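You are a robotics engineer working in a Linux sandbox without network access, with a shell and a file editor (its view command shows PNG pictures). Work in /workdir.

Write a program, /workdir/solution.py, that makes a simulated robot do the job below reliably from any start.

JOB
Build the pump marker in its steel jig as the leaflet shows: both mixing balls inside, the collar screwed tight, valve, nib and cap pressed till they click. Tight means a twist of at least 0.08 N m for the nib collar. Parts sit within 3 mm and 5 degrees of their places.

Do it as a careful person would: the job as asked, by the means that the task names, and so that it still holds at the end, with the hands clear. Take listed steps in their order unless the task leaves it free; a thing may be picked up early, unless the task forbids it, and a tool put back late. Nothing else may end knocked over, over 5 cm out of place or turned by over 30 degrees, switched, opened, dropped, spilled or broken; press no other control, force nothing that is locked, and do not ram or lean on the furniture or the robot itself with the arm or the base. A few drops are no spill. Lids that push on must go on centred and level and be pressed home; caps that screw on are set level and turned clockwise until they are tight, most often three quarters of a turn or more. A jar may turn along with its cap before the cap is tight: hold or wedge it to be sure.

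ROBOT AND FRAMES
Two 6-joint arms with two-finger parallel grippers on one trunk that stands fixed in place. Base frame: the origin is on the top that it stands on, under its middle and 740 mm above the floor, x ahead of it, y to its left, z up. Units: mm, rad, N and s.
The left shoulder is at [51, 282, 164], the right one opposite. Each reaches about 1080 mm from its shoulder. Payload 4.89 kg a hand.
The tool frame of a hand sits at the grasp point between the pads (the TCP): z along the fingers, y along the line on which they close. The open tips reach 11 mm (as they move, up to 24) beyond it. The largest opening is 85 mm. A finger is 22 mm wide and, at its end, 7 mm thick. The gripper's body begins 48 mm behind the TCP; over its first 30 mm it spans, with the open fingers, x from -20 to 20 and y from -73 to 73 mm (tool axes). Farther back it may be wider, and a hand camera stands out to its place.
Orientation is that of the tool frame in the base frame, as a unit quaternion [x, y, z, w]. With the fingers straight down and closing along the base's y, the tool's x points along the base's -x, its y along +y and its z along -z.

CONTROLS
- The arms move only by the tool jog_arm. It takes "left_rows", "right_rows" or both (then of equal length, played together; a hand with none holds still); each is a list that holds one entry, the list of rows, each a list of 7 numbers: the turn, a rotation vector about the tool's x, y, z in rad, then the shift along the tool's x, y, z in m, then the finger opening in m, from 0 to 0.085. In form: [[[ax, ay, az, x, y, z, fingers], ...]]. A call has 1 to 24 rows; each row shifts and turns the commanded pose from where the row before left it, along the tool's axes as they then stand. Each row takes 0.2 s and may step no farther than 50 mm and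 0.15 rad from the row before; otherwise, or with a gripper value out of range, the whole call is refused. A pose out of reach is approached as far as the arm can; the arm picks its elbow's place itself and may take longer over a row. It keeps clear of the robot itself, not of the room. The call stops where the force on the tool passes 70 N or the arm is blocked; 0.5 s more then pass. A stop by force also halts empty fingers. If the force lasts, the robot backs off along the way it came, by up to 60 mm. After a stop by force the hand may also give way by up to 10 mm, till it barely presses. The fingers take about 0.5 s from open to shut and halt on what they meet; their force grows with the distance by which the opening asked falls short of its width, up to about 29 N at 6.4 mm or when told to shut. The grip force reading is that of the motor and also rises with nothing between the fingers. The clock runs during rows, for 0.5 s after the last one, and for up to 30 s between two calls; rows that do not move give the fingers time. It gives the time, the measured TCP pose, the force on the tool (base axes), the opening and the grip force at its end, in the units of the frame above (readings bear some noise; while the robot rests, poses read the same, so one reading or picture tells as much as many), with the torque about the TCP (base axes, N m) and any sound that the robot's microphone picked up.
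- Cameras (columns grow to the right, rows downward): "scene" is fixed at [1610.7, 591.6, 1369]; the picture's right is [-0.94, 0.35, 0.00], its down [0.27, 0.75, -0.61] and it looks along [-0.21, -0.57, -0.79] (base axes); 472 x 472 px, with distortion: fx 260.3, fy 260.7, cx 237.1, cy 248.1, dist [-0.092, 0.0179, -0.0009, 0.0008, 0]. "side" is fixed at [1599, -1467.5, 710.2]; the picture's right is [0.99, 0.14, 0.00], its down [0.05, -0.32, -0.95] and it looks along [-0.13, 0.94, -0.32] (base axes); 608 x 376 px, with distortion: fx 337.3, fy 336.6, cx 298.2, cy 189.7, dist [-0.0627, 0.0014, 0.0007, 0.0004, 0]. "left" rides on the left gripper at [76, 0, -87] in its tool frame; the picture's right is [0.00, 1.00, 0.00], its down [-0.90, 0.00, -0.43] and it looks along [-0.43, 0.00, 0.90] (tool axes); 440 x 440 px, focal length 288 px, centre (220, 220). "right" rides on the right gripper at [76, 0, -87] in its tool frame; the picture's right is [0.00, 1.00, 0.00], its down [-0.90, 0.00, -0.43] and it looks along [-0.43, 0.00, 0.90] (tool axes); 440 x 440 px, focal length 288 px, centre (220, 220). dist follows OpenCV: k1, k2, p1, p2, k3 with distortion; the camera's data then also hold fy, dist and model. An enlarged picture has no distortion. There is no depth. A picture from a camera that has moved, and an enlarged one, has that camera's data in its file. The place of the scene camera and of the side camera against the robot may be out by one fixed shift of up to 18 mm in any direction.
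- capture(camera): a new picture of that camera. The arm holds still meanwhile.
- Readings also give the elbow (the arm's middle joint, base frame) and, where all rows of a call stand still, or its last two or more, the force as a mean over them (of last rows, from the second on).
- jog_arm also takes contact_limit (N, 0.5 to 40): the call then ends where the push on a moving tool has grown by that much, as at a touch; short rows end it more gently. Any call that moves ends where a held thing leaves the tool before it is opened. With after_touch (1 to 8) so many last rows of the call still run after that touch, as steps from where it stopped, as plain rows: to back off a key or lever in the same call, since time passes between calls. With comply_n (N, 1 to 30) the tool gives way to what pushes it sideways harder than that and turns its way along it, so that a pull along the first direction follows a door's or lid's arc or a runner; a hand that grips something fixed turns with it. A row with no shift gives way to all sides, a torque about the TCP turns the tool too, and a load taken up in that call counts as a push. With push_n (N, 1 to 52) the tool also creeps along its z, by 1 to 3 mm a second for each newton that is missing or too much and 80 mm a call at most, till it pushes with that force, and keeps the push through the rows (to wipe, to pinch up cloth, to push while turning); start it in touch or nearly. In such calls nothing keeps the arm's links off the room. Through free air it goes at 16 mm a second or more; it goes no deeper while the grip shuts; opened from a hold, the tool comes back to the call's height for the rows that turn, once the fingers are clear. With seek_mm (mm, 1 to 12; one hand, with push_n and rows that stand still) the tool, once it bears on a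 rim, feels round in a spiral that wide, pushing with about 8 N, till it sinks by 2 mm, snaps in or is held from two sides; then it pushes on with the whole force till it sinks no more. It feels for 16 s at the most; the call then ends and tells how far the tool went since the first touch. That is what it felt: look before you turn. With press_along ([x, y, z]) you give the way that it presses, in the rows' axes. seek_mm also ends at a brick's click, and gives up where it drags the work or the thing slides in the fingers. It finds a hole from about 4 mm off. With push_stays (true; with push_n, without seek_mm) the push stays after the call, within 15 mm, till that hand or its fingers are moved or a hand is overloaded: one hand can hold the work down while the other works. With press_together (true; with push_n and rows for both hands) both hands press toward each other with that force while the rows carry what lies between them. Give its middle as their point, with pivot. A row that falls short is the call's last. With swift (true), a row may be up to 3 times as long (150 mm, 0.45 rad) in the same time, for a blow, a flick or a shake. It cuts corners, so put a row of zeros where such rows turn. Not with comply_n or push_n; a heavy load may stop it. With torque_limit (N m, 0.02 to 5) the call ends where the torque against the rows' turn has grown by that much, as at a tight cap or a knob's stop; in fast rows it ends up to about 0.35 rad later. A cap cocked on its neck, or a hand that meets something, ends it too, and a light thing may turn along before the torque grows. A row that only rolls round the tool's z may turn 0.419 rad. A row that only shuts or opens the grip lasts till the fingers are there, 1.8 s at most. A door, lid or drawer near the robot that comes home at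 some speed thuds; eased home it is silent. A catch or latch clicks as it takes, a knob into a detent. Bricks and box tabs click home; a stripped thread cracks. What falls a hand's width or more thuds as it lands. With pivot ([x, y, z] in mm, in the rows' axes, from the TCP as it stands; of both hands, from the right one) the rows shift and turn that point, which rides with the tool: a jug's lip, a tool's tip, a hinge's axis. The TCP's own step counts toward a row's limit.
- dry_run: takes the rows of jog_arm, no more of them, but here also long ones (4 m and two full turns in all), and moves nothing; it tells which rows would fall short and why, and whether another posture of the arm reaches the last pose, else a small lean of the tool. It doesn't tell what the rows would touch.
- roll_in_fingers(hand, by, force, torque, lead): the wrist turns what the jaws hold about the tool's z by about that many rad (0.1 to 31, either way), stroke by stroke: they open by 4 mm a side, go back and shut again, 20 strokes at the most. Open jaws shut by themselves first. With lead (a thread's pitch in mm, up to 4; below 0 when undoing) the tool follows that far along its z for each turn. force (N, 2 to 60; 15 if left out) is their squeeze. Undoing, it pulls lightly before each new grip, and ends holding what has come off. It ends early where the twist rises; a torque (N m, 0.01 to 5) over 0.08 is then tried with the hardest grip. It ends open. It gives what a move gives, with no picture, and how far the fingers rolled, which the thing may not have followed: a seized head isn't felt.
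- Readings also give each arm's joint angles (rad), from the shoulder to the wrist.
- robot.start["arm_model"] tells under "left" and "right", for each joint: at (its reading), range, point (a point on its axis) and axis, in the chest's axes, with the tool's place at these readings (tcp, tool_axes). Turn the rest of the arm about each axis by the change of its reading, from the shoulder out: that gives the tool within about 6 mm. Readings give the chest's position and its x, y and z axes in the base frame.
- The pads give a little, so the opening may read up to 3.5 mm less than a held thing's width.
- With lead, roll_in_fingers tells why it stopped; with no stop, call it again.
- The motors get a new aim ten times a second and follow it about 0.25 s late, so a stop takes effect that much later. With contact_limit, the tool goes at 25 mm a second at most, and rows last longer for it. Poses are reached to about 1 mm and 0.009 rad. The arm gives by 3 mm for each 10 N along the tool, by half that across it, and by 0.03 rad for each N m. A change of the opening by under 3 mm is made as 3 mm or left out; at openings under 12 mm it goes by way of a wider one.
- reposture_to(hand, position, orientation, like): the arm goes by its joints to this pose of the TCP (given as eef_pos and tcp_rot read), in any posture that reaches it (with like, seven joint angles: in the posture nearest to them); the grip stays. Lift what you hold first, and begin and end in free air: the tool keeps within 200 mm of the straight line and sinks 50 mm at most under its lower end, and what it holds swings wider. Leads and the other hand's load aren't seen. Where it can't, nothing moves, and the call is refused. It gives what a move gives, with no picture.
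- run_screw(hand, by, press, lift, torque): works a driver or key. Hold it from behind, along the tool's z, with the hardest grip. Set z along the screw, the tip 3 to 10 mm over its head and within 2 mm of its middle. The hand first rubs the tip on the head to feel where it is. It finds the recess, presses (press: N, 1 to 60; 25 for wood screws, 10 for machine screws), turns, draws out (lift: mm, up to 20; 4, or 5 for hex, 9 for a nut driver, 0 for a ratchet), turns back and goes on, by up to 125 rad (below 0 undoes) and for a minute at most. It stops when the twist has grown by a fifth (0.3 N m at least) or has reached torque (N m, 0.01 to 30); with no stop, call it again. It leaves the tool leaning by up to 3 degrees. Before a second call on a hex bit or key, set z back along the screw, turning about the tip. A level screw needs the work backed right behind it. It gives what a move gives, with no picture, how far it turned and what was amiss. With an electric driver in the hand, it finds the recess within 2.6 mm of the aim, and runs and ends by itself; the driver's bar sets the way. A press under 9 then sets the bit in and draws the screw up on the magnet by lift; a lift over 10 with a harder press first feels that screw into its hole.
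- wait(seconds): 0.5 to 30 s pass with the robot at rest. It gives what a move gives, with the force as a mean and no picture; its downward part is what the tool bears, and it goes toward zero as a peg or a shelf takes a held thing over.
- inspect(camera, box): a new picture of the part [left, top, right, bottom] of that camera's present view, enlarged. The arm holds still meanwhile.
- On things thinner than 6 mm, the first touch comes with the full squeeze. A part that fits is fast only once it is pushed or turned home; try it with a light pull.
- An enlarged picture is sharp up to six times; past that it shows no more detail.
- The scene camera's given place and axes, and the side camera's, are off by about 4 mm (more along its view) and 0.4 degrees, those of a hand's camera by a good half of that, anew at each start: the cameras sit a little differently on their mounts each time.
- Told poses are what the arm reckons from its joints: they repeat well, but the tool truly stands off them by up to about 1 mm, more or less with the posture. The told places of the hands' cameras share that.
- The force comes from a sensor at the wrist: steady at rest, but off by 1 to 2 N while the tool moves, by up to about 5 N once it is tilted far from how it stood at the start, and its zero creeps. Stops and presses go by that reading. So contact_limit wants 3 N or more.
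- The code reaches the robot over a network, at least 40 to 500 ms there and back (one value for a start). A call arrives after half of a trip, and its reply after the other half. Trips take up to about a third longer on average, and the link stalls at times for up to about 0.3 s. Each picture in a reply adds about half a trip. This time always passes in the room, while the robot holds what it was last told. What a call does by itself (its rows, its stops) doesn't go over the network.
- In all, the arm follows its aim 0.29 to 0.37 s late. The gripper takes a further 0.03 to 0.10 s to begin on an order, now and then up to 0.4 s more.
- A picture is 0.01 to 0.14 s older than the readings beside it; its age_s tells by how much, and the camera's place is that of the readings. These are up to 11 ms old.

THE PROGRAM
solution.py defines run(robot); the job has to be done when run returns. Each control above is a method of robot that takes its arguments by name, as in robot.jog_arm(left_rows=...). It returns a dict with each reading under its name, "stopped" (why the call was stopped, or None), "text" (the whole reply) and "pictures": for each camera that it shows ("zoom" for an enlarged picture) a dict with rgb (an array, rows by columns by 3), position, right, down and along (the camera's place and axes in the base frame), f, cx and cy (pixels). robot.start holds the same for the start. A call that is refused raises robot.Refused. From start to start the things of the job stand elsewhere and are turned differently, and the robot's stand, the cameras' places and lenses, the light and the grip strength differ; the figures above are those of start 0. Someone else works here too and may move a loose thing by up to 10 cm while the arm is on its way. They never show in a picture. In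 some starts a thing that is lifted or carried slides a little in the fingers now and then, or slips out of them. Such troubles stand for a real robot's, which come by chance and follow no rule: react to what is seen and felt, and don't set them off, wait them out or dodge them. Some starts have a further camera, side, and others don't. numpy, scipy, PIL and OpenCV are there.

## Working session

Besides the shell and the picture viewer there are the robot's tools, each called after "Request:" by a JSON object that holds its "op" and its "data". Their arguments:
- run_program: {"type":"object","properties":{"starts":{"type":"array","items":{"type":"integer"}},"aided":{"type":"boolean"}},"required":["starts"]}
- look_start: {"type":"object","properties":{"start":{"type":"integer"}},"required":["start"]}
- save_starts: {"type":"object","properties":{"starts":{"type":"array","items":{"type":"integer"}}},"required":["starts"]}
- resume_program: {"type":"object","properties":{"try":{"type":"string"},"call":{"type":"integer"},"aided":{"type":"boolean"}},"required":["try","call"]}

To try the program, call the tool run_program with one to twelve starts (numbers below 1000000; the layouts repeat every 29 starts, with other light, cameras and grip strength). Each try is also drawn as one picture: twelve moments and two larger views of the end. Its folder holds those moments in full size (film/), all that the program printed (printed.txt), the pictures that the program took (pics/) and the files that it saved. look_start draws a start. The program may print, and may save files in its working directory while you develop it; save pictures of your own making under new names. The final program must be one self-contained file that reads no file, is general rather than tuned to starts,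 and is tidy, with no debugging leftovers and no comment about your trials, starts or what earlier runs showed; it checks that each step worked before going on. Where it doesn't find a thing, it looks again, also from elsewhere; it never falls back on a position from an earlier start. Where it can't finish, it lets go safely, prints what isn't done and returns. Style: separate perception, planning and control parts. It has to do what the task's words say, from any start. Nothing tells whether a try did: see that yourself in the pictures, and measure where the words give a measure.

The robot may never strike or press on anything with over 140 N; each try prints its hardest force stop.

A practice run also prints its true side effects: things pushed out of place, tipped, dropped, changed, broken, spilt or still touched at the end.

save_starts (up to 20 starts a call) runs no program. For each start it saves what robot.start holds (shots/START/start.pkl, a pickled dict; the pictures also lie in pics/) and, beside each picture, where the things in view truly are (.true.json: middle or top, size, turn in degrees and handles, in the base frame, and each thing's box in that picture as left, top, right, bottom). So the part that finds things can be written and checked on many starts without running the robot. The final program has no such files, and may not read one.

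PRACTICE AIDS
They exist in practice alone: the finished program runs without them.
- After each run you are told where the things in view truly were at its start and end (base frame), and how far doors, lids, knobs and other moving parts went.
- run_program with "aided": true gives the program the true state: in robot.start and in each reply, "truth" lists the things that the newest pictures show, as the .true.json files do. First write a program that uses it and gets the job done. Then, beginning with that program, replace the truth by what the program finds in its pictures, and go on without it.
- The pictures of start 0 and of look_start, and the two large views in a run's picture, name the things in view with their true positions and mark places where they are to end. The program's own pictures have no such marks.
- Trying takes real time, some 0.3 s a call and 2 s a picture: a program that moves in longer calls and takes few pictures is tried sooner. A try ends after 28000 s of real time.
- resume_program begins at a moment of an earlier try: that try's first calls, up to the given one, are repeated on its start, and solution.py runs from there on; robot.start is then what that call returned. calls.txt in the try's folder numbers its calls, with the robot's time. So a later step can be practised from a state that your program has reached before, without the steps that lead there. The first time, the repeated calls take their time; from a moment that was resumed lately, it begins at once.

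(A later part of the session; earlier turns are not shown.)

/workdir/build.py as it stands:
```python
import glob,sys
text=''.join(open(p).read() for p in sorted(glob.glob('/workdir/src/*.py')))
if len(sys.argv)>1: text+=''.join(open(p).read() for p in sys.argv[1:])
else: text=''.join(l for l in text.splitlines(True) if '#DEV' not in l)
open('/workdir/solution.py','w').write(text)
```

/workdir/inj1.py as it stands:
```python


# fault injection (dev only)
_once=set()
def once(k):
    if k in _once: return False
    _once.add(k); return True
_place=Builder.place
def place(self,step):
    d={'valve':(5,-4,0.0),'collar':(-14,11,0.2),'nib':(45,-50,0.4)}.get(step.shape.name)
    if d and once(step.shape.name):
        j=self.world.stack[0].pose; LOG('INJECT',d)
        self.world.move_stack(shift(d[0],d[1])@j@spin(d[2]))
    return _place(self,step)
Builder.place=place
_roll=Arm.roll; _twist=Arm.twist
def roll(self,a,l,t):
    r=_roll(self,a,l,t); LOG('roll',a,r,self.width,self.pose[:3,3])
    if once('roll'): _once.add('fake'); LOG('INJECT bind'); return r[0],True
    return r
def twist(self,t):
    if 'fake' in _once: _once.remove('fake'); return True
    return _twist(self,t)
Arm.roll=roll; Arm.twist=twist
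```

```bash
cd /workdir && cat src/47_regrasp.py src/48_looks.py src/50_control.py src/55_camera.py
```

```text
def teeters(part, board):
    """Whether a part lies so near the board's edge that it may roll off, and far, once the board is stirred."""
    if part.shape not in (NIB, CAP) or abs(part.axis[2]) > 0.1 or part.position[2] < part.shape.radius + BOARD_TOP / 2:
        return False
    rolled = part.position + np.outer((-7, 7), np.cross(part.axis, UP))
    return not ground_level(board, rolled).all()


def free_spots(world):
    """Two level places on or round the board, the roomier first."""
    board = world.one(BOARD)
    x, y = np.meshgrid(np.arange(-60, 106, 15.0), np.arange(-240, 181, 15.0))
    spots = np.c_[x.ravel(), y.ravel(), np.zeros(x.size)] + board.position
    spots[:, 2] = ground_level(board, spots)
    room = 1.3 * np.abs(box_distance(carry(inverse(board.pose), spots)[:, :2], BOARD.corners[0, :2], BOARD.corners[2, :2]))
    for thing in world.things:
        if thing is not board:
            tall = thing.shape is LEAFLET or thing.position[2] > 45
            room = np.minimum(room, thing.distance(spots + 10 * UP) * (0.55 if tall else 1))
    room = np.minimum(room, 85) - 0.06 * np.linalg.norm(spots - board.position - [20, -20, 0], axis=1)
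    first, *others = spots[np.argsort(-room)]
    return first, next(spot for spot in others if np.linalg.norm(spot - first) > 60)


def rests_at(shape, spot, tilts):
    """Goals that put a shape down at this spot at these tilts, pointing in various directions."""
    return [Goal(frame(rotation, spot - UP * (shape.skin(1.5)[0] @ rotation.T)[:, 2].min()), 2.0)
            for tilt in tilts for towards in np.radians([0, -90, 180, 90, -45, -135, 45, 135])
            for rotation in [tipped(tilt, towards)]]


def plan_regrasp(world, part, goals, cramped=False):
    """A grasp and a place to lay the part down, from where it can best be taken to the goals; None if there is none."""
    shape, without_it = part.shape, world.without(part)
    lying = [tilt for tilt in shape.rests if math.sin(tilt) > 0.5]
    spots = free_spots(without_it)
    handy = (rest for spot in spots for rest in rests_at(shape, spot, lying[:1])
             if plan_grasp(without_it, Thing(shape, rest.pose), goals) is not None)
    for rest in itertools.chain(handy, rests_at(shape, spots[0], lying[::-1])):
        grasp = plan_grasp(world, part, [rest], False, cramped) or plan_grasp(world, part, [rest], True, cramped)
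        if grasp is not None:
            return grasp, rest
    return None


def plan_fetch(world, part, goal):
    """How to take a part to the goal: a grasp, and where to lay it down first if need be. None if there is no way."""
    for cramped in (False, True):
        grasp = plan_grasp(world, part, [goal], cramped=cramped)
        if grasp is not None:
            return grasp, None
        regrasp = None if part.shape is BALL else plan_regrasp(world, part, [goal], cramped)
        if regrasp is not None:
            return regrasp
    return None


def plan_set_down(world, load, width):
    """A Move that puts a held part down somewhere free: as it can rest, or else as it hangs with the fingers down."""
    spots = free_spots(world)
    for spot, early in itertools.product(spots, (2.0, 12.0)):
        goals = [replace(goal, early=early) for goal in rests_at(load.shape, spot, load.shape.rests)]
        release = plan_release(world, load.shape, load.pose, width, goals)
        if release is not None:
            return release
    lowest = max(carry(load.pose, load.shape.coarse_skin)[:, 2].max(), tip_depth(width) + 3)
    return Move(downward(spots[0] + UP * lowest), width + 12, width)


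def close_views(world, thing, slants):
    """Poses of the tool from which the camera sees a thing closely, one for each slant if there is room.

    Slants count from the vertical, along the thing's axis, one way or the other by their sign.
    """
    ahead = bearing(thing.axis) if abs(thing.axis[2]) < 0.95 else math.pi / 2
    poses = []
    for slant in slants:
        options = []
        for yaw, farther in itertools.product(np.arange(-11, 13) * math.pi / 12, (0, 90)):
            pose = viewpoint(thing.position, 230 + thing.shape.reach + farther, yaw, abs(slant))
            cost = awkwardness(world, pose)
            if cost is not None:
                aside = abs(wrap(yaw - ahead - math.pi * (slant < 0))) if slant else 0.0
                options.append((0.3 * cost + aside + farther / 150, pose))
        for _, pose in sorted(options, key=lambda option: option[0]):
            line = np.linspace(thing.position, carry(pose, CAMERA_MOUNT[:3, 3]), 40)[3:]
            if world.distance(line, world.stack if thing in world.stack else [thing]).min() > 4 and world.room(pose, 85) > 15:
                poses.append(pose)
                break
    return poses


def blindness(world, pose, load, width):
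    """What a pose of the tool costs because the two cameras then make out the foot of its load badly."""
    near, far = (carry(hand, CAMERA_MOUNT[:3, 3]) for hand in (pose, world.one(OTHER_HAND).pose))
    part = Thing(load.shape, pose @ load.pose)
    skin = carry(part.pose, part.shape.coarse_skin)
    low = skin[skin[:, 2] < part.foot[2] + 12]
    limbs = balls_along(posture(joints_for(pose))[1])
    hidden = [hand_hides(pose, width, far - gap * UP, points) | limbs_hide(*limbs, far - gap * UP, points)
              for points, gap in itertools.product((low, low - 25 * UP), (25, 55))]
    return 4 * np.mean(hidden) + 2 * max(abs(unit(near - part.foot) @ unit(far - part.foot)) - 0.6, 0)


def upright_pose(world, tips, opening):
    """A pose of the tool with its fingers straight down and their tips at this point."""
    for yaw in (-0.7, 0.0, -1.4, 0.7):
        pose = downward(tips + UP * tip_depth(opening), yaw)
        if world.room(pose, opening, world.stack) > 10:
            return pose
    return None


HALVES = [(0, 10, 230, 240), (210, 10, 440, 240)]
SURVEY_ROUNDS = [
    [(downward((x, y, 350)), HALVES) for x, y in ((430, 230), (600, 230), (600, -20), (430, -20))]
    + [(downward((480, -30, 380), 0.05 - math.pi), [None])],
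    [(downward((430, y, 400), yaw), HALVES) for yaw, y in ((-1.57, -20), (-1.57, 230), (1.57, 230))],
    [(viewpoint(np.array([x, y, 0.0]), 480, yaw, slant), HALVES) for x, y, yaw, slant in (
        (560, 500, 1.7, 0.6), (300, 450, 2.2, 0.65), (330, 100, 2.8, 0.5), (330, -200, -2.2, 0.5), (600, -300, -1.4, 0.6))],
]


# ======================================================================================================
# Control
# ======================================================================================================

class Trouble(Exception):
    """A step that did not work."""


class Missing(Trouble):
    """A thing that a search of the whole bench did not turn up."""


class Hand:
    """Moves one hand and keeps track of where it is and where it is told to be."""

    ROWS_PER_CALL = 24

    def __init__(self, robot, side):
        self.robot, self.side = robot, side
        self.heard = ""
        self.note(robot.start)
        self.aim, self.opening = self.pose, min(self.width, 85.0)

    def note(self, reply):
        """Takes in the readings of a reply; tells why the call stopped, if it did."""
        self.pose = frame(Rotation.from_quat(reply[self.side + "_tcp_rot"]).as_matrix(), reply[self.side + "_eef_pos"])
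        self.force = np.array(reply[self.side + "_contact_force"], float)
        self.torque = np.array(reply[self.side + "_ft_torque"], float)
        self.width = float(reply[self.side + "_grip_width"])
        self.heard += "".join(line for line in reply["text"].splitlines() if line.startswith("heard"))
        self.reply = reply  #DEV
        if reply["stopped"] or "heard" in reply["text"]: LOG("    !", reply["stopped"], [l for l in reply["text"].splitlines() if l.startswith("heard")], self.pose[:3, 3], self.force, self.width)  #DEV
        return reply["stopped"]

    def jog(self, steps, **options):
        """Plays steps, each a pose in the axes that the step before left; tells why it stopped, if it did."""
        rows = [[float(v) for v in (*turn_vector(step), *step[:3, 3] / 1000, self.opening / 1000)] for step in steps]
        stopped = self.note(self.robot.jog_arm(**{self.side + "_rows": [rows]}, **options))
        for step in steps:
            self.aim = self.aim @ frame(turn(turn_vector(step)), step[:3, 3])
        if stopped:
            self.aim = self.pose
        return stopped

    def follow(self, poses, step=40.0, **options):
        """Goes through the poses in straight lines, `step` mm to a row at most; tells why it stopped, if it did."""
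        steps, at = [], self.aim
        for pose in poses:
            distance, angle = apart(at, pose)
            count = math.ceil(max(distance / step, angle / 0.14) - 1e-4)
            stations = [between(at, pose, k / max(count, 1)) for k in range(count + 1)]
            steps += [inverse(a) @ b for a, b in zip(stations[:-1], stations[1:])]
            at = stations[-1]
        for first in range(0, len(steps), self.ROWS_PER_CALL):
            stopped = self.jog(steps[first:first + self.ROWS_PER_CALL], **options)
            if stopped:
                return stopped
            distance, angle = apart(self.aim, self.pose)
            if distance > 2 or angle > 0.015: LOG("    lag", distance, angle, self.force)  #DEV
            self.aim = self.pose if distance > 2.5 or angle > 0.03 else between(self.aim, self.pose, 0.25)
            if distance > 10 or angle > 0.1:
                return "it fell short of its goal"
        return None

    def grip(self, opening):
        self.opening = float(np.clip(opening, 0, 85))
        self.jog([np.eye(4)] * 3)
        return self.width


class Arm(Hand):
    """The working hand. It goes round the known things and keeps track of its load, whose pose is in the tool's frame."""

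    TOUCH = "the force on the tool changed"
    CLEAR = 220.0

    def __init__(self, robot, world):
        super().__init__(robot, "left")
        self.world = world
        self.load, self.load_width = None, 0.0

    def carried(self):
        return Thing(self.load.shape, self.pose @ self.load.pose)

    def check_load(self):
        if self.load is not None and self.width < 0.4 * self.load_width:
            name, self.load = self.load.shape.name, None
            raise Trouble(f"the {name} slipped out of the fingers")

    def move(self, poses, step=40.0, feel=None):
        """Goes through the poses. With `feel` (N) it ends at a touch, and tells whether there was one."""
        stopped = self.follow(poses, step, **({"contact_limit": feel} if feel else {}))
        if stopped and self.TOUCH not in stopped:
            self.grip(self.opening)
            self.check_load()
            raise Trouble(f"the arm stopped: {stopped}")
        self.check_load()
        return bool(stopped)

    def load_points(self):
        return None if self.load is None else carry(self.load.pose, self.load.shape.coarse_skin)

    def room(self, pose):
        return self.world.room(pose, max(self.width, 0), load=self.load_points())

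    def route_to(self, goal):
        return plan_route(self.world, self.aim, goal, max(self.width, 0), self.load_points())

    def go(self, goal):
        route = self.route_to(goal)
        if route is None:
            DUMP("route", self.world, self.aim, goal, self.width)  #DEV
            raise Trouble("there is no free way for the arm")
        self.move(route)

    def push(self, depth):
        """Aims so much lower while in touch; the arm gives, so the force grows."""
        self.jog([inverse(self.aim) @ raised(self.aim, -depth)])

    def relax(self):
        self.jog([inverse(self.aim) @ self.pose])

    def grasp(self, part, grasp):
        """Shuts the fingers on a part; they open again if they don't end at its width."""
        if not -max(4.0, 0.22 * grasp.width) < self.grip(0) - grasp.width < 2.0:
            LOG("   width", self.width, grasp.width)  #DEV
            self.grip(grasp.opening)
            raise Trouble(f"the fingers missed the {part.shape.name}")
        held = inverse(self.pose) @ part.pose
        self.load, self.load_width = Thing(part.shape, centred(held) if abs(held[1, 2]) < 0.5 else held), grasp.width
        self.world.forget(part)

    def let_go(self, opening):
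        """Opens the fingers and backs out; gives the part as it was left."""
        self.check_load()
        part, self.load = self.carried(), None
        self.grip(opening)
        self.move([self.aim @ shift(z=-50)], step=15)
        return part

    def withdraw(self):
        """Backs off along the fingers and then rises over all low things, as far as there is room."""
        def retreat(pose):
            if self.aim[2, 3] < self.CLEAR and pose[2, 3] > self.aim[2, 3] - 5 and self.world.room(pose, self.width) > 0:
                self.follow([pose], 20, contact_limit=10)

        retreat(self.aim @ shift(z=-60))
        retreat(raised(self.aim, self.CLEAR - self.aim[2, 3]))

    def roll(self, angle, lead, torque):
        """Turns what stands between the fingers, stroke by stroke; tells how far, and whether it met resistance."""
        reply = self.robot.roll_in_fingers(hand=self.side, by=angle, force=15, torque=torque, lead=lead)
        stopped = self.note(reply)
        self.aim, self.opening = self.pose, self.width
        return float(reply["fingers rolled"]), bool(stopped)

    def twist(self, torque):
        """Turns what the fingers hold clockwise in small steps; tells whether the twist reached this torque."""
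        start, zero = self.aim, self.torque[2]
        reached = False
        while not reached and apart(start, self.aim)[1] < 0.45:
            self.jog([spin(0.015)] + [np.eye(4)] * 2)
            reached = self.torque[2] - zero >= torque
            LOG("    twist", apart(start, self.aim)[1], self.torque[2] - zero)  #DEV
        return reached


class Camera:
    """Takes pictures with the camera on one of the hands, of which the first is the working one."""

    def __init__(self, hand, hands, lens):
        self.hand, self.hands = hand, hands
        self.correction = np.eye(4)
        self.f, self.size = float(lens["f"]), lens["rgb"].shape[0]

    def view(self, box=None):
        robot, side = self.hand.robot, self.hand.side
        if box is None:
            picture = robot.capture(camera=side)["pictures"][side]
        else:
            picture = robot.inspect(camera=side, box=[int(edge) for edge in box])["pictures"]["zoom"]
        self.hand.pose = View(picture).told @ inverse(CAMERA_MOUNT)
        joints = joints_for(self.hands[0].pose) if self.hand is not self.hands[0] else None
        return View(picture, self.correction, [(hand.pose, hand.width) for hand in self.hands],
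                    None if joints is None else balls_along(posture(joints)[1]))

    def view_of(self, point, radius):
        """An enlarged picture of what lies within `radius` of the point."""
        local = carry(inverse(self.hand.pose @ CAMERA_MOUNT @ self.correction), point)
        half = int(np.clip(self.f * radius * np.linalg.norm(local) / local[2] ** 2, self.size / 12 + 1, self.size / 2))
        corner = np.clip(np.round(self.size / 2 + self.f * local[:2] / local[2] - half), 0, self.size - 2 * half)
        return self.view([*corner, *(corner + 2 * half)])
```

```bash
cd /workdir && cat src/57_scout.py src/24_survey.py src/26_calibrate.py src/28_measure.py
```

```text
class Scout:
    """Goes and looks, to keep the world up to date. The right hand stands by and watches the stack from the side."""

    SEEN = 0.33

    def __init__(self, robot, arm, world):
        self.arm, self.world = arm, world
        self.watcher = Hand(robot, "right")
        self.camera, self.side_camera = (Camera(hand, [arm, self.watcher], robot.start["pictures"][hand.side])
                                         for hand in (arm, self.watcher))
        self.tone, self.views, self.wanted = None, [], []

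    def begin(self, parts):
        """Finds the jig and the parts, and sets both cameras right by the jig."""
        self.wanted = list(parts)
        self.post_watcher(PARKED)
        for _ in self.surveys():
            if self.world.stack and self.calibrate():
                break
        else:
            raise Missing("the jig is not to be seen")
        for view in self.views:
            view.pose = view.told @ self.camera.correction
        self.take_in()
        self.post_watcher(watching(self.world.stack[0].position + 110 * UP))

    def post_watcher(self, pose):
        if self.watcher.follow([pose]):
            raise Trouble("the right hand did not get to its place")
        self.world.forget(self.world.one(OTHER_HAND))
        self.world.things.append(Thing(OTHER_HAND, self.watcher.pose))

    def visit(self, pose):
        """Goes to a pose if there is a way; tells whether there was."""
        route = self.arm.route_to(pose) if self.arm.room(pose) > 10 else None
        if route is not None:
            self.arm.move(route)
        return route is not None

    def surveys(self):
        """Looks over the bench from more and more places, and yields what shows after each round."""
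        self.views = []
        if self.arm.load is None:
            self.arm.grip(85)
        for stations in SURVEY_ROUNDS:
            self.views += [self.camera.view(box) for pose, boxes in stations if self.visit(pose) for box in boxes]
            if self.views:
                self.tone = self.tone or bench_tone(self.views)
                yield self.take_in()

    def take_in(self):
        """Renews the world from the pictures of the survey."""
        survey, world = Survey(self.views, self.tone), self.world
        for jig in survey.likeliest(JIG, 1):
            if not world.stack:
                world.stack = [Thing(JIG, level_pose(jig))]
            elif apart(jig.pose, world.stack[0].pose)[0] > 5 or abs(wrap(bearing((inverse(jig.pose) @ world.stack[0].pose)[:, 0]), math.pi / 3)) > 0.08:
                world.move_stack(level_pose(jig))
        survey.accept(world.stack)
        elsewhere = [thing.shape for thing in world.stack + [self.arm.load] if thing is not None]
        survey.find_parts(list((collections.Counter(self.wanted) - collections.Counter(elsewhere)).elements()))
        world.things = survey.things + [world.one(OTHER_HAND)]
        LOG(" survey", len(self.views), [(t.shape.name, t.position.round().tolist(), round(t.score, 2)) for t in survey.things if t.shape is not RING])  #DEV
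        return survey

    def calibrate(self):
        jig = self.world.stack[0]
        views = [self.camera.view_of(jig.position, 65) for yaw in (-math.pi / 2, 0, math.pi / 2) for slant in (0.0, 0.5)
                 if self.visit(viewpoint(jig.position, 240, yaw, slant))]
        if len(views) < 3:
            return False
        correction, fitted = calibrate(views, jig)
        LOG(" calib", len(views), correction[:3, 3], turn_vector(correction) * 1000, fitted.position, fitted.score)  #DEV
        if fitted.score < self.SEEN:
            return False
        self.camera.correction, jig.pose = correction, fitted.pose
        return True

    def views_of(self, thing, slants):
        if self.arm.load is None and self.arm.opening < 85:
            self.arm.grip(85)
        return [self.camera.view_of(thing.position, thing.shape.reach + 16)
                for pose in close_views(self.world, thing, slants) if self.visit(pose)]

    def look_closely(self, part):
        """Measures how a roughly known part lies; tells whether it is really there."""
        views = []
        for slants in ((0.65, 0.0, -0.65), (-0.95, 0.95)):
            views += self.views_of(part, slants)
            fitted, margin = closer_fit(part, views, self.world.solids(but=part))
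            LOG(" close", part.shape.name, len(views), part.position, "->", fitted.position, fitted.axis, fitted.score, margin)  #DEV
            KEEP("close_" + part.shape.name, views, [fitted])  #DEV
            if fitted.score < self.SEEN:
                return False
            if margin > 0.05:
                break
        part.pose, part.score = grounded(fitted, self.world.one(BOARD)), fitted.score
        return True

    def locate(self, shape):
        """A loose part of this shape, seen closely just now."""
        for part in self.world.loose(shape)[:1]:
            if self.look_closely(part):
                return part
            self.world.forget(part)
        mirages = []
        for survey in self.surveys():
            for part in survey.candidates[shape]:
                self.world.forget(part)
                if all(apart(part.pose, mirage.pose)[0] > 5 for mirage in mirages):
                    self.world.things.append(part)
                    if self.look_closely(part):
                        return part
                    self.world.forget(part)
                    mirages.append(part)
        raise Missing(f"the {shape.name} is not to be seen")

    def look_round(self, part):
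        """Measures the parts that lie close to this one."""
        skin = carry(part.pose, part.shape.coarse_skin)
        for other in self.world.solids(but=part):
            if other.shape in self.wanted and other not in self.world.stack and other.distance(skin).min() < 18:
                self.look_closely(other)

    def track(self, part):
        """Corrects a part's place by a picture from where the hand is; gives how far it had shifted."""
        view = self.camera.view_of(part.position, part.shape.reach + 10)
        fitted = fit_level_shift(part, view, self.world.solids(but=part))
        LOG("   track", fitted.position - part.position, fitted.score, part.score)  #DEV
        KEEP("track_" + part.shape.name, [view], [fitted])  #DEV
        if fitted.score < 0.5 * part.score:
            raise Trouble(f"the {part.shape.name} is no longer where it was")
        distance, part.pose = apart(part.pose, fitted.pose)[0], fitted.pose
        return distance

    def sees_stack(self):
        """Registers the side camera to the stack; tells whether that still stands where it is known."""
        top = self.world.stack_top()
        view = self.side_camera.view_of(self.world.stack[0].position * [1, 1, 0] + UP * top * 0.4, 62 + 0.2 * top)
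        correction, jig = register(view, self.world.stack)
        LOG("  watch", correction[:3, 3], math.degrees(apart(jig.pose, self.world.stack[0].pose)[1]), jig.score)  #DEV
        if jig.score >= self.SEEN:
            self.side_camera.correction = self.side_camera.correction @ correction
            self.world.move_stack(jig.pose)
        return jig.score >= self.SEEN

    def find_stack(self):
        """Measures the stack's place anew from close by; searches the bench if it isn't there."""
        self.arm.withdraw()
        for _ in itertools.chain([None], self.surveys()):
            jig = fit_stack(self.views_of(self.world.stack[0], (0.5, 0.0, -0.5)), self.world.stack)
            LOG("  refit", jig.position - self.world.stack[0].position, jig.score)  #DEV
            if jig.score >= self.SEEN:
                self.world.move_stack(jig.pose)
                self.post_watcher(watching(jig.position + 110 * UP))
                self.side_camera.correction = np.eye(4)
                if self.sees_stack():
                    return
        raise Missing("the jig is not to be seen")

    def watch_stack(self):
        if not self.sees_stack():
            self.find_stack()

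    def measure(self, part, pivot, play, other_poses):
        """Fits a part on or over the stack to both cameras; also corrects the stack's place.

        It may have moved about `pivot` by `play`, or be near one of other_poses(part, pivot, stack, views).
        """
        top = self.world.stack_top()
        low, high = min(top - 25, part.foot[2]), max(part.top[2], top)
        middle = self.world.stack[0].position * [1, 1, 0] + UP * (low + high) / 2
        near, far = (camera.view_of(middle, (high - low) / 2 + 8) for camera in (self.camera, self.side_camera))
        stack = self.world.stack
        best = fit_on_stack(part, pivot, play, stack, near, far)
        for pose in other_poses(part, pivot, stack, [near, far]):
            if max(np.divide(apart(pose, best.part.pose), (1.5, 0.04))) > 1:
                other = fit_on_stack(Thing(part.shape, pose), pivot, play, stack, near, far)
                best = other if other.evidence > 1.15 * max(best.evidence, 0) + 2 else best
        KEEP("measure_" + part.shape.name, [near, far], [best.part] + stack, best.offset)  #DEV
        if best.stack_evidence < -10:
            raise Trouble("the stack is no longer where it was")
        self.world.move_stack(shift(*best.offset[:2]) @ self.world.stack[0].pose)
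        self.side_camera.correction = inverse(far.told) @ shift(*best.offset[:2]) @ far.pose
        return best

    def measure_load(self):
        """Measures how the part now sits in the fingers, over the stack."""
        part = self.arm.carried()
        if part.shape is NIB:
            part.shape = NIB.squeezed(self.arm.load.pose[1, :3], self.arm.width + 0.2)
        part = self.measure(part, self.arm.pose @ shift(z=16), [2.5, 0.3, 2.5, 0.01, 0.05, 0.01], slid_poses).part
        if part.score < 0.3:
            raise Trouble(f"the {part.shape.name} is not to be seen in the fingers")
        self.arm.load.pose = centred(inverse(self.arm.pose) @ part.pose)

    def measure_top(self, part):
        """How a part, not counted to the stack yet, sits on top of it; None if it isn't there."""
        seen = self.measure(part, part.pose, [1.5, 1.5, 2.0, 0.03, 0.03, 0.03], perched_poses)
        return seen.part if seen.part.score >= self.SEEN and seen.evidence > 20 else None

    def balls_inside(self):
        barrel = self.world.stack[1]
        self.arm.grip(85)
        for yaw in (-0.7, 0.0, -1.4, 0.7):
            if self.visit(viewpoint(barrel.top, 170, yaw, 0.0)):
                view = self.camera.view_of(barrel.top, 20)
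                KEEP("bore", [view], [barrel])  #DEV
                return count_balls(view, barrel)
        raise Trouble("there is no room to look into the barrel")


class Survey:
    """What a set of pictures from above shows. Each thing that is accepted is taken out of the pictures."""

    LIKELY = {JIG: 0.2, BARREL: 0.2, CAP: 0.2, VALVE: 0.2, COLLAR: 0.2, NIB: 0.33, BALL: 0.16}
    POSSIBLE = 0.12

    def __init__(self, views, tone):
        plan = Plan([Paints(view, tone) for view in views])
        widest = min(view.f for view in views)
        self.pictures = [paints for paints in plan.pictures if paints.sharp.f > 1.2 * widest] or plan.pictures
        self.things, self.candidates = [], {}
        self.board, *rings = plan.board()
        self.accept([self.board, plan.leaflet()] + rings)

    def accept(self, things):
        self.things += things
        for thing, paints in itertools.product(things, self.pictures):
            paints.explain(thing)

    def likeliest(self, shape, count):
        """Up to so many things of this shape; less likely ones are kept among the candidates."""
        solids = [thing for thing in self.things if isinstance(thing.shape, Shape)]
        found = search_balls(self.pictures, self.board) if shape is BALL else search(shape, self.pictures, self.board, solids)
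        self.candidates[shape] = [thing for thing in found if thing.score > self.POSSIBLE][:count + 2]
        for thing in self.candidates[shape]:
            thing.pose = grounded(thing, self.board)
        return [thing for thing in found if thing.score > self.LIKELY[shape]][:count]

    def find_parts(self, shapes):
        """Accepts the loose parts, the plainest to see first."""
        for shape in self.LIKELY:
            if shape in shapes:
                self.accept(self.likeliest(shape, shapes.count(shape)))


def level_pose(jig):
    """A roughly fitted jig's pose, set flat on the bench."""
    return shift(*jig.position[:2], JIG.length / 2) @ spin(bearing(jig.pose[:, 0]))


def stack_sights(view, stack, others=()):
    return [Sight(view, thing.shape, [other for other in [*stack, *others] if other is not thing]) for thing in stack]


def calibrate(views, jig):
    """How the camera really sits on the hand, from views of the jig; also the jig as it then fits."""
    def moved(x):
        return jig.pose @ shift(x[6], x[7]) @ spin(x[8])

    x, shares = fit_edges([Sight(view, JIG) for view in views],
                          lambda x: [inverse(nudged(view.told, x)) @ moved(x) for view in views],
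                          [3, 3, 3, 0.01, 0.01, 0.01, 5, 5, 0.05], [4, 3, 2, 1.5, 1, 0.7, 0.5, 0.3, 0.2, 0.2], samples=150)
    return nudged(np.eye(4), x), Thing(JIG, moved(x), float(np.median(shares)))


def fit_stack(views, stack):
    """The jig as it stands in these views with the parts on it."""
    jig = stack[0]

    def change(x):
        return jig.pose @ shift(x[0], x[1]) @ spin(x[2]) @ inverse(jig.pose)

    x, shares = fit_edges([sight for view in views for sight in stack_sights(view, stack)],
                          lambda x: [inverse(view.pose) @ change(x) @ thing.pose for view in views for thing in stack],
                          [4, 4, 0.08], [4, 3, 2, 1.5, 1, 0.6, 0.4, 0.3], samples=100, worth=15)
    return Thing(JIG, change(x) @ jig.pose, float(np.mean(shares[::len(stack)])))


def register(view, stack):
    """The shift of a camera (own axes) that puts the stack in its known place; also the jig as it is then turned."""
    jig, fits = stack[0], []

    def change(x):
        return jig.pose @ spin(x[3]) @ inverse(jig.pose)

    for widths in ([1.5, 1, 0.6, 0.4, 0.3], [5, 4, 3, 2, 1.5, 1, 0.6, 0.4, 0.3]):
        x, shares = fit_edges(stack_sights(view, stack),
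                              lambda x: [inverse(view.pose @ shift(*x[:3])) @ change(x) @ thing.pose for thing in stack],
                              [widths[0]] * 3 + [0.05], widths, samples=120, worth=15)
        fits.append((shift(*x[:3]), Thing(JIG, change(x) @ jig.pose, shares[0])))
    return max(fits, key=lambda fit: fit[1].score)


def fit_level_shift(thing, view, others):
    """The thing as one view shows it, if it has only shifted a little on its ground."""
    x, shares = fit_edges([Sight(view, thing.shape, others)], lambda x: [inverse(view.pose) @ shift(*x) @ thing.pose],
                          [1.5, 1.5], [2, 1.5, 1, 0.6, 0.4, 0.25, 0.2], samples=100, worth=15)
    return Thing(thing.shape, shift(*x) @ thing.pose, shares[0])


def centred(held):
    """A held part's pose (tool frame) as the flat pads leave it: its axis midway between them."""
    axis = held[:3, 2]
    return frame(aligning(axis, unit(axis * [1, 0, 1])) @ held[:3, :3], held[:3, 3] * [1, 0, 1])


def evidence(sights, shares):
    """The length of the edges that were borne out, beyond what chance would give."""
    return sum(sight.seen * (share - 0.25) for sight, share in zip(sights, shares))


def likeliest_poses(shape, starts, spread, pivot, others, views):
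    """The two best poses that coarse fits find from many starts; each may move about `pivot` by `spread`."""
    sights = [Sight(view, shape, others) for view in views]
    free = np.flatnonzero(spread)
    fits = []
    for start in starts:
        def moved(x):
            return nudged(pivot, np.eye(6)[free].T @ x) @ inverse(pivot) @ start

        x, shares = fit_edges(sights, lambda x: [inverse(view.pose) @ moved(x) for view in views],
                              np.take(spread, free), [3, 2, 1.2, 0.7], samples=40)
        fits.append((evidence(sights, shares), moved(x)))
    fits.sort(key=lambda fit: -fit[0])
    LOG('      others', [(round(e), (inverse(pivot) @ p)[:3, 3].round().tolist(), round(math.degrees(angle_between(p[:3, 2], UP)))) for e, p in fits[:4]])  #DEV
    return [fits[0][1]] + [pose for _, pose in fits if apart(pose, fits[0][1])[0] > 2.5][:1]


def slid_poses(part, pivot, others, views):
    """The likeliest poses to which a held part may have slid and swung between the pads, which are at `pivot`."""
    held = inverse(pivot) @ part.pose
    swings = (0,) if part.shape is BALL else (0, -0.13, 0.13, -0.28, 0.28, -0.45, 0.45)
    starts = [frame(turn([0, swing, 0])) @ held @ shift(z=slide) for swing in swings for slide in np.arange(-30, 31, 6.0)]
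    starts = [pivot @ start for start in starts if abs(start[:3, 3] @ start[:3, 2]) < part.shape.length / 2 + 10]
    return likeliest_poses(part.shape, starts, [4, 0, 4, 0, 0.08, 0], pivot, others, views)


def perched_poses(part, pivot, others, views):
    """The likeliest poses of a part that may sit higher or lower on the stack than expected, or lean."""
    starts = [raised(part.pose, height) for height in (-7, -3.5, 4, 8, 12, 18, 25)]
    starts += [raised(part.pose, 5) @ frame(turn(0.2 * heading(angle))) for angle in np.arange(6) * math.pi / 3]
    return likeliest_poses(part.shape, starts, [3, 3, 3, 0.08, 0.08, 0], pivot, others, views)


@dataclass
class Measurement:
    """A part over the stack. The near camera has the stack `offset` from its known place."""
    part: Thing
    evidence: float
    offset: np.ndarray
    stack_evidence: float


def fit_on_stack(part, pivot, play, stack, near, far):
    """Fits a part and the stack under it to a picture from the working hand and one from the side.

    The part may have shifted along and turned about the axes of `pivot` by about `play` (six numbers). The far
    camera is registered to the stack.
    """
    fitted = replace(part)
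    sights = [Sight(view, part.shape, stack) for view in (near, far)]
    sights += [sight for pair in zip(*(stack_sights(view, stack, [fitted]) for view in (near, far))) for sight in pair]

    def place(x):
        eyes = inverse(near.pose), inverse(shift(*(x[6:9] + x[9:12])) @ far.pose)
        fitted.pose = nudged(pivot, x) @ inverse(pivot) @ part.pose
        return [eye @ pose for pose in [fitted.pose] + [shift(*x[6:9]) @ thing.pose for thing in stack] for eye in eyes]

    x, shares = fit_edges(sights, place, [*play, 1.2, 1.2, 0.6, 0.5, 0.5, 0.5], [2, 1.5, 1, 0.6, 0.4, 0.25, 0.2],
                          samples=100, worth=15)
    place(x)
    fitted.score = float(np.average(shares[:2], weights=[sight.seen + 1e-3 for sight in sights[:2]]))
    LOG('     fit', part.shape.name, x[:3], np.degrees(x[3:6]), 'off', x[6:9], x[9:], np.array(shares), round(evidence(sights[:2], shares)), round(evidence(sights[2:], shares[2:])))  #DEV
    return Measurement(fitted, evidence(sights[:2], shares), x[6:9], evidence(sights[2:], shares[2:]))


def count_balls(view, barrel):
    """How many balls glint in the dark at the bottom of the barrel, seen from straight above."""
    bottom = barrel.foot + 13 * UP
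    scale = view.f / carry(inverse(view.pose), bottom)[2]
    light = np.log(cv2.GaussianBlur(view.rgb.astype(np.float32).mean(axis=2), (0, 0), 0.8 * scale) + 8)
    pixels = np.stack(np.meshgrid(*map(np.arange, view.size)), axis=-1)
    off_axis = np.linalg.norm(view.on_level(pixels, bottom[2]) - bottom, axis=-1)
    light -= np.percentile(light[off_axis < 9], 15)
    peaks = (light == ndimage.maximum_filter(light, int(7 * scale))) & (off_axis < 8)
    LOG("   glints", light[peaks], off_axis[peaks])  #DEV
    return ndimage.label(peaks & (light > 0.35))[1]
```

```bash
cd /workdir && cat devhooks.py && cat lg.sh sm.sh && python3 build.py devhooks.py inj1.py && python3 -c "import ast;ast.parse(open('solution.py').read())" && echo ok
```

```text
import pickle, time, os
_T0=time.time()
def NOW(): return round(time.time()-_T0)
def LOG(*a):
    with open('log.txt','a') as f: print(*[np.round(x,2).tolist() if isinstance(x,(np.ndarray,float,np.floating)) else x for x in a],file=f)
def draw(view,shape,pose,hidden=(),im=None,col=(255,255,0)):
    im=view.rgb.copy() if im is None else im
    _,px,_=Sight(view,shape,hidden).outline(inverse(view.pose)@pose,max(0.8,4*(inverse(view.pose)@pose)[2,3]/view.f))
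    for u in px: cv2.circle(im,(int(u[0]*16),int(u[1]*16)),10,col,-1,cv2.LINE_AA,4)
    return im
_N=[0]
def KEEP(name,views,things,off=None):
    ims=[]
    for i,v in enumerate(views):
        im=v.rgb.copy(); P=[t.pose for t in things]
        if off is not None: P=[P[0]]+[shift(*off)@p for p in P[1:]] if i==0 else [shift(*-off)@P[0]]+P[1:]
        T=[Thing(t.shape,p) for t,p in zip(things,P)]
        for k,t in enumerate(T): im=draw(v,t.shape,t.pose,[o for o in T if o is not t],im,(0,255,255) if k else (255,255,0))
        ims.append(im)
    _N[0]+=1
    if ims:
        cv2.imwrite('k%03d_%s.jpg'%(_N[0],name),np.hstack(ims)[...,::-1])
        pickle.dump(([(cv2.imencode('.png',v.rgb)[1],v.told,v.pose,v.f,v.centre,(v.hands,v.limbs)) for v in views],[(t.shape.name,t.pose) for t in things]),open('k%03d.pkl'%_N[0],'wb'))
    LOG('      k%03d'%_N[0])
def TRUTH(b,part=None):
    T=b.arm.reply.get('truth')
    if not T: return ''
    if part is None: return [(t['name'].split()[-1],t['centre'],t['tilt']) for t in T]
    return [(t['centre'],t['tilt'],'est',part.position.round(1).tolist()) for t in T if t['name'].split()[-1]==part.shape.name]
def DUMP(name,world,*data):
    _N[0]+=1
    pickle.dump(([(t.shape.name,t.pose,t.score,t in world.stack) for t in world.things],data),open('w%03d_%s.pkl'%(_N[0],name),'wb'))
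    LOG('      w%03d'%_N[0])
grep -v "^      k\|    press\|    twist\|      D " $1/log.txt | sed 's/stopped in row \([0-9]*\) (left hand): the force on the tool changed by as much as was asked; the commanded pose now lies on the row.s line, as far along as the tool got/touch/' | cut -c1-${2:-200}
# summary of runs: bash sm.sh 036
for d in $(ls -d runs/$1_start* | sort -t t -k3 -n); do echo "== $d $(tail -1 $d/log.txt) :: $(bash lg.sh $d 130 | grep "TROUBLE\|pressed [0-9]\|  lay \|! stopped\|down again" | sed "s/\[('.*//; s/ stopped in row [0-9]* (left hand)://; s/; the commanded.*//; s/ *pressed \([0-9.]*\) [0-9.]* \(heard: \)*/P\1 /; s/  lay .*/lay/; s/ *down again \([0-9.]*\).*/again \1/" | tr '\n' '|' | cut -c1-${2:-700})"; done
ok
```

Request:
{"op": "run_program", "data": {"starts": [7,9], "aided": true}}

```text
start 7: the program ran to its end; ended at 1061 s after 516 calls; force stops 0; side effects: none; picture: runs/050_start7/film.png
truly, at the start (base frame, mm): steel marker jig middle [547.0, -68.0, 15.0], turned 104.0 degrees; marker barrel middle [488.0, 129.0, 58.0], turned -166.0 degrees; mixing ball middle [403.0, 151.0, 6.0], turned 2.0 degrees; mixing ball middle [550.0, 206.0, 14.0], turned -54.0 degrees; pump valve middle [509.0, 197.0, 19.0], turned -36.0 degrees; nib collar middle [395.0, 246.0, 18.0], turned 143.0 degrees; felt nib middle [577.0, 279.0, 12.0], turned -18.0 degrees; pump marker cap middle [510.0, 258.0, 24.0], turned -171.0 degrees; marker parts board middle [490.0, 185.0, 8.0], turned 90.0 degrees; pump marker leaflet middle [248.0, -108.0, 133.0], turned 77.0 degrees
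truly, at the end (base frame, mm): steel marker jig middle [547.0, -68.0, 15.0], turned 104.0 degrees; marker barrel middle [547.0, -68.0, 56.0], turned 164.0 degrees; pump valve middle [547.0, -68.0, 104.0], turned -127.0 degrees; nib collar middle [547.0, -68.0, 114.0], turned 160.0 degrees; felt nib middle [547.0, -68.0, 137.0], turned 33.0 degrees; pump marker cap middle [547.0, -68.0, 135.0], turned 33.0 degrees; pump marker leaflet middle [248.0, -108.0, 133.0], turned 77.0 degrees; marker parts board middle [490.0, 185.0, 8.0], turned 90.0 degrees
The marker is built.

start 9: the program ran to its end; ended at 1111 s after 488 calls; force stops 0; side effects: none; picture: runs/050_start9/film.png
truly, at the start (base frame, mm): steel marker jig middle [423.0, -92.0, 15.0], turned -100.0 degrees; marker barrel middle [517.0, 168.0, 58.0], turned -77.0 degrees; mixing ball middle [522.0, 98.0, 14.0], turned -45.0 degrees; pump valve middle [604.0, 209.0, 11.0], turned 93.0 degrees; nib collar middle [574.0, 67.0, 19.0], turned -23.0 degrees; felt nib middle [504.0, 221.0, 16.0], turned -112.0 degrees; pump marker cap middle [332.0, 253.0, 16.0], turned -11.0 degrees; marker parts board middle [491.0, 137.0, 8.0], turned 91.0 degrees; pump marker leaflet middle [239.0, -102.0, 133.0], turned 88.0 degrees
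truly, at the end (base frame, mm): steel marker jig middle [423.0, -92.0, 15.0], turned -100.0 degrees; marker barrel middle [423.0, -92.0, 56.0], turned -102.0 degrees; pump valve middle [423.0, -92.0, 104.0], turned 30.0 degrees; nib collar middle [423.0, -92.0, 114.0], turned -157.0 degrees; felt nib middle [423.0, -92.0, 137.0], turned 29.0 degrees; pump marker cap middle [423.0, -92.0, 135.0], turned 13.0 degrees; pump marker leaflet middle [239.0, -102.0, 133.0], turned 88.0 degrees; marker parts board middle [491.0, 137.0, 8.0], turned 91.0 degrees
The marker is built.
```

```bash
cd /workdir && bash sm.sh 050; for s in 7 9; do echo == $s; bash lg.sh runs/050_start$s 170 | grep -A7 "INJECT" | head -70; done
```

```text
== runs/050_start7 END 1061.0 1327 :: again 6.4|P93.14 snap 14.8|TROUBLE the collar is not screwed tight |    ! the held thing left the tool|TROUBLE the nib slipped out of the fingers |again 122.23|P120.44 snap 18.1|P110.14 snap 20.5|
== runs/050_start9 END 1110.5 1421 :: lay|P93.14 snap 21.3|again 98.6|TROUBLE the collar is not screwed tight |P120.54 snap 17.4|P110.34 snap 24.4|
== 7
INJECT (5, -4, 0.0)
  watch [-6.39, -1.17, -0.81] 0.1 0.54
     fit valve [-1.6, -0.75, -0.56] [0.05, -0.17, -0.01] off [-4.66, 4.23, 0.22] [0.06, 0.16, -0.07] [0.71, 0.37, 0.51, 0.47, 0.46, 0.49] 92 462
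      others [(55, [3.0, 0.0, 6.0], 3), (53, [-1.0, -0.0, 12.0], 2), (52, [-1.0, 0.0, 12.0], 3), (50, [3.0, 0.0, 6.0], 0)]
     fit valve [-0.35, -0.38, -0.42] [-0.11, -0.77, -0.08] off [-4.7, 4.15, 0.01] [0.03, 0.14, -0.06] [0.37, 0.07, 0.5, 0.48, 0.47, 0.48] -7 458
   line [4.03, -5.25] 145.61 [0.36, 0.17] [([551.0, -74.0, 156.0], 0, 'est', [551.1, -73.9, 156.8])]
     fit valve [-1.11, -1.07, 0.13] [0.05, -0.38, 0.01] off [-0.33, -0.1, 0.18] [0.12, 0.11, -0.07] [0.7, 0.45, 0.59, 0.52, 0.46, 0.53] 98 548
      others [(98, [-1.0, 0.0, 12.0], 3), (98, [-1.0, 0.0, 12.0], 3), (94, [-1.0, -0.0, 12.0], 1), (94, [-1.0, -0.0, 12.0], 0)]
--
INJECT (-14, 11, 0.2)
  watch [0.12, 0.23, 0.08] 0.53 0.09
  refit [1.97, 0.73, 0.0] 0.09
 survey 9 [('board', [490.0, 184.0, 0.0], 0.88), ('leaflet', [343.0, -129.0, 0.0], 0.81), ('jig', [546.0, -69.0, 15.0], 0.0), ('barrel', [546.0, -69.0, 56.0], 0.52), ('va
  refit [0.61, -0.08, 0.0] 0.5
  watch [3.36, 0.12, 0.07] 0.2 0.55
     fit collar [-0.6, -0.1, 1.68] [0.02, -0.4, 0.02] off [0.12, -0.08, -0.37] [0.09, 0.02, -0.1] [0.39, 0.49, 0.42, 0.51, 0.42, 0.43, 0.48, 0.61] 143 355
      others [(266, [11.0, -0.0, 1.0], 1), (264, [11.0, 0.0, 1.0], 0), (263, [11.0, 0.0, 1.0], 0), (262, [11.0, -0.0, 1.0], 0)]
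--
INJECT bind
   rolled 6.0 True [548.6, -68.5, 142.4] [-0.4, -0.5, 0.2] [0.09, -0.06, -0.01]
     fit collar [-0.1, 0.53, 3.6] [-0.27, 0.19, 0.0] off [-0.38, 0.1, 0.36] [0.2, -0.12, 0.1] [0.64, 0.6, 0.54, 0.5, 0.53, 0.57, 0.0, 0.0] 324 379
      others [(368, [-0.0, 0.0, 3.0], 0), (368, [-0.0, 0.0, 3.0], 0), (366, [-0.0, 0.0, 3.0], 0), (366, [-0.0, 0.0, 3.0], 0)]
     fit collar [0.2, 0.2, 1.79] [0.16, -0.66, 0.07] off [-0.53, 0.25, 0.32] [0.15, -0.05, -0.03] [0.2, 0.1, 0.44, 0.48, 0.49, 0.48, 0.41, 0.27] -67 339
  top collar [-0.04, 0.08, 95.1] [-0.05, 0.33] 0.62 [([547.0, -68.0, 117.0], 0, 'est', [546.7, -68.3, 117.6])]
    ! it has come off its thread and is still held [] [547.8, -67.4, 152.2] [-0.1, -0.2, -0.3] 22.4
roll -8.0 (-8.011, True) 22.4 [547.8, -67.4, 152.2]
--
INJECT (45, -50, 0.4)
  watch [-4.24, -0.99, 1.17] 0.38 0.03
  refit [-2.71, -0.98, 0.0] 0.02
    ! stopped in row 22 (left hand): the held thing left the tool; the commanded pose is now the measured one ['heard: thud'] [429.3, 229.9, 349.9] [-0.2, -0.9, 0.5] 0.0
TROUBLE the nib slipped out of the fingers [('jig', [547.0, -68.0, 15.0], 0), ('barrel', [547.0, -68.0, 56.0], 0), ('ball', [544.0, -64.0, 22.0], 88), ('ball', [550.0, -7
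  refit [-2.15, -0.36, 0.0] 0.02
 survey 9 [('board', [490.0, 184.0, 0.0], 0.87), ('leaflet', [339.0, -137.0, 0.0], 0.8), ('jig', [546.0, -69.0, 15.0], 0.0), ('barrel', [546.0, -69.0, 56.0], 0.52), ('val
  refit [0.58, 0.22, 0.0] 0.58
== 9
INJECT (5, -4, 0.0)
  watch [-5.22, -3.39, -1.9] 0.09 0.46
     fit valve [0.02, 0.03, -0.54] [-0.03, -0.88, -0.04] off [1.03, 2.43, -0.04] [-0.04, 0.0, -0.12] [0.67, 0.12, 0.25, 0.43, 0.13, 0.52] 41 130
      others [(82, [-13.0, 0.0, 8.0], 1), (81, [-15.0, 0.0, 11.0], 3), (79, [-15.0, 0.0, 12.0], 0), (78, [-9.0, 0.0, 5.0], 3)]
     fit valve [0.54, 0.03, -1.06] [-0.05, 1.67, -0.06] off [1.07, 2.43, 0.27] [-0.04, -0.01, -0.09] [0.67, 0.11, 0.26, 0.44, 0.13, 0.52] 38 136
   line [-1.37, -0.77] 144.81 [0.31, -0.76] [([428.0, -94.0, 155.0], 2, 'est', [428.0, -93.7, 156.0])]
     fit valve [-1.34, -0.27, 0.32] [0.09, -0.15, 0.13] off [-2.11, 0.93, 0.09] [-0.01, 0.03, -0.14] [0.77, 0.07, 0.26, 0.49, 0.17, 0.57] 47 247
      others [(88, [-15.0, 0.0, 11.0], 2), (85, [-14.0, 0.0, 10.0], 1), (82, [-15.0, 0.0, 12.0], 0), (79, [-14.0, 0.0, 10.0], 1)]
--
INJECT (-14, 11, 0.2)
  watch [14.41, 9.3, 3.54] 4.88 0.15
  refit [3.44, 3.05, 0.0] 0.05
 survey 9 [('board', [491.0, 138.0, 0.0], 0.93), ('leaflet', [334.0, -104.0, 0.0], 0.91), ('jig', [424.0, -91.0, 15.0], 0.0), ('barrel', [424.0, -91.0, 56.0], 0.55), ('va
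  refit [-0.37, -0.29, 0.0] 0.5
  watch [4.97, 0.99, 1.14] 0.03 0.45
     fit collar [-0.24, -0.19, -1.07] [-0.32, 0.27, -0.32] off [0.56, 0.06, 0.33] [0.06, 0.12, -0.22] [0.62, 0.52, 0.48, 0.4, 0.4, 0.55, 0.0, 0.55] 215 267
      others [(258, [8.0, 0.0, -10.0], 0), (257, [8.0, -0.0, -10.0], 0), (257, [8.0, 0.0, -10.0], 0), (256, [8.0, 0.0, -10.0], 0)]
--
INJECT bind
   rolled 6.0 True [422.8, -92.4, 142.4] [-0.1, 0.1, -0.1] [-0.01, -0.04, 0.0]
     fit collar [-0.21, 0.12, 3.42] [-0.27, -0.09, -0.0] off [-0.02, 0.09, 0.22] [0.1, 0.0, -0.09] [0.59, 0.59, 0.66, 0.33, 0.57, 0.63, 0.0, 0.0] 306 346
      others [(372, [-0.0, 0.0, 3.0], 0), (370, [-0.0, 0.0, 3.0], 0), (368, [-0.0, 0.0, 3.0], 0), (368, [-0.0, 0.0, 3.0], 0)]
     fit collar [-1.1, 0.27, -2.93] [-1.29, 0.52, 0.13] off [-0.06, 0.1, 0.31] [0.04, -0.01, -0.26] [0.26, 0.06, 0.66, 0.37, 0.6, 0.51, 0.0, 0.17] -77 327
  top collar [-0.15, -0.13, 94.92] [-0.17, 0.22] 0.59 [([423.0, -92.0, 117.0], 0, 'est', [422.9, -91.2, 117.4])]
    ! it has come off its thread and is still held [] [424.0, -92.5, 152.3] [0.0, -0.2, -0.6] 22.9
roll -8.0 (-8.011, True) 22.9 [424.0, -92.5, 152.3]
--
INJECT (45, -50, 0.4)
  watch [0.17, -0.27, 0.04] 0.25 0.02
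  refit [1.92, 2.73, 0.0] 0.03
 survey 9 [('board', [491.0, 138.0, 0.0], 0.95), ('leaflet', [335.0, -104.0, 0.0], 0.91), ('jig', [423.0, -92.0, 15.0], 0.0), ('barrel', [423.0, -92.0, 56.0], 0.55), ('va
  refit [-0.01, 0.2, 0.0] 0.56
  watch [4.95, 1.03, 1.37] 0.04 0.42
     fit nib [0.02, 0.64, 0.38] [-0.13, -0.01, -0.11] off [-0.03, -0.26, -0.32] [0.13, 0.08, -0.23] [0.56, 0.89, 0.0, 0.5, 0.0, 0.53, 0.0, 0.0, 0.46, 0.57] 72 209
      others [(61, [-11.0, 0.0, 3.0], 0), (60, [-11.0, -0.0, 3.0], 0), (58, [-11.0, -0.0, 3.0], 1), (58, [-11.0, 0.0, 3.0], 1)]
```

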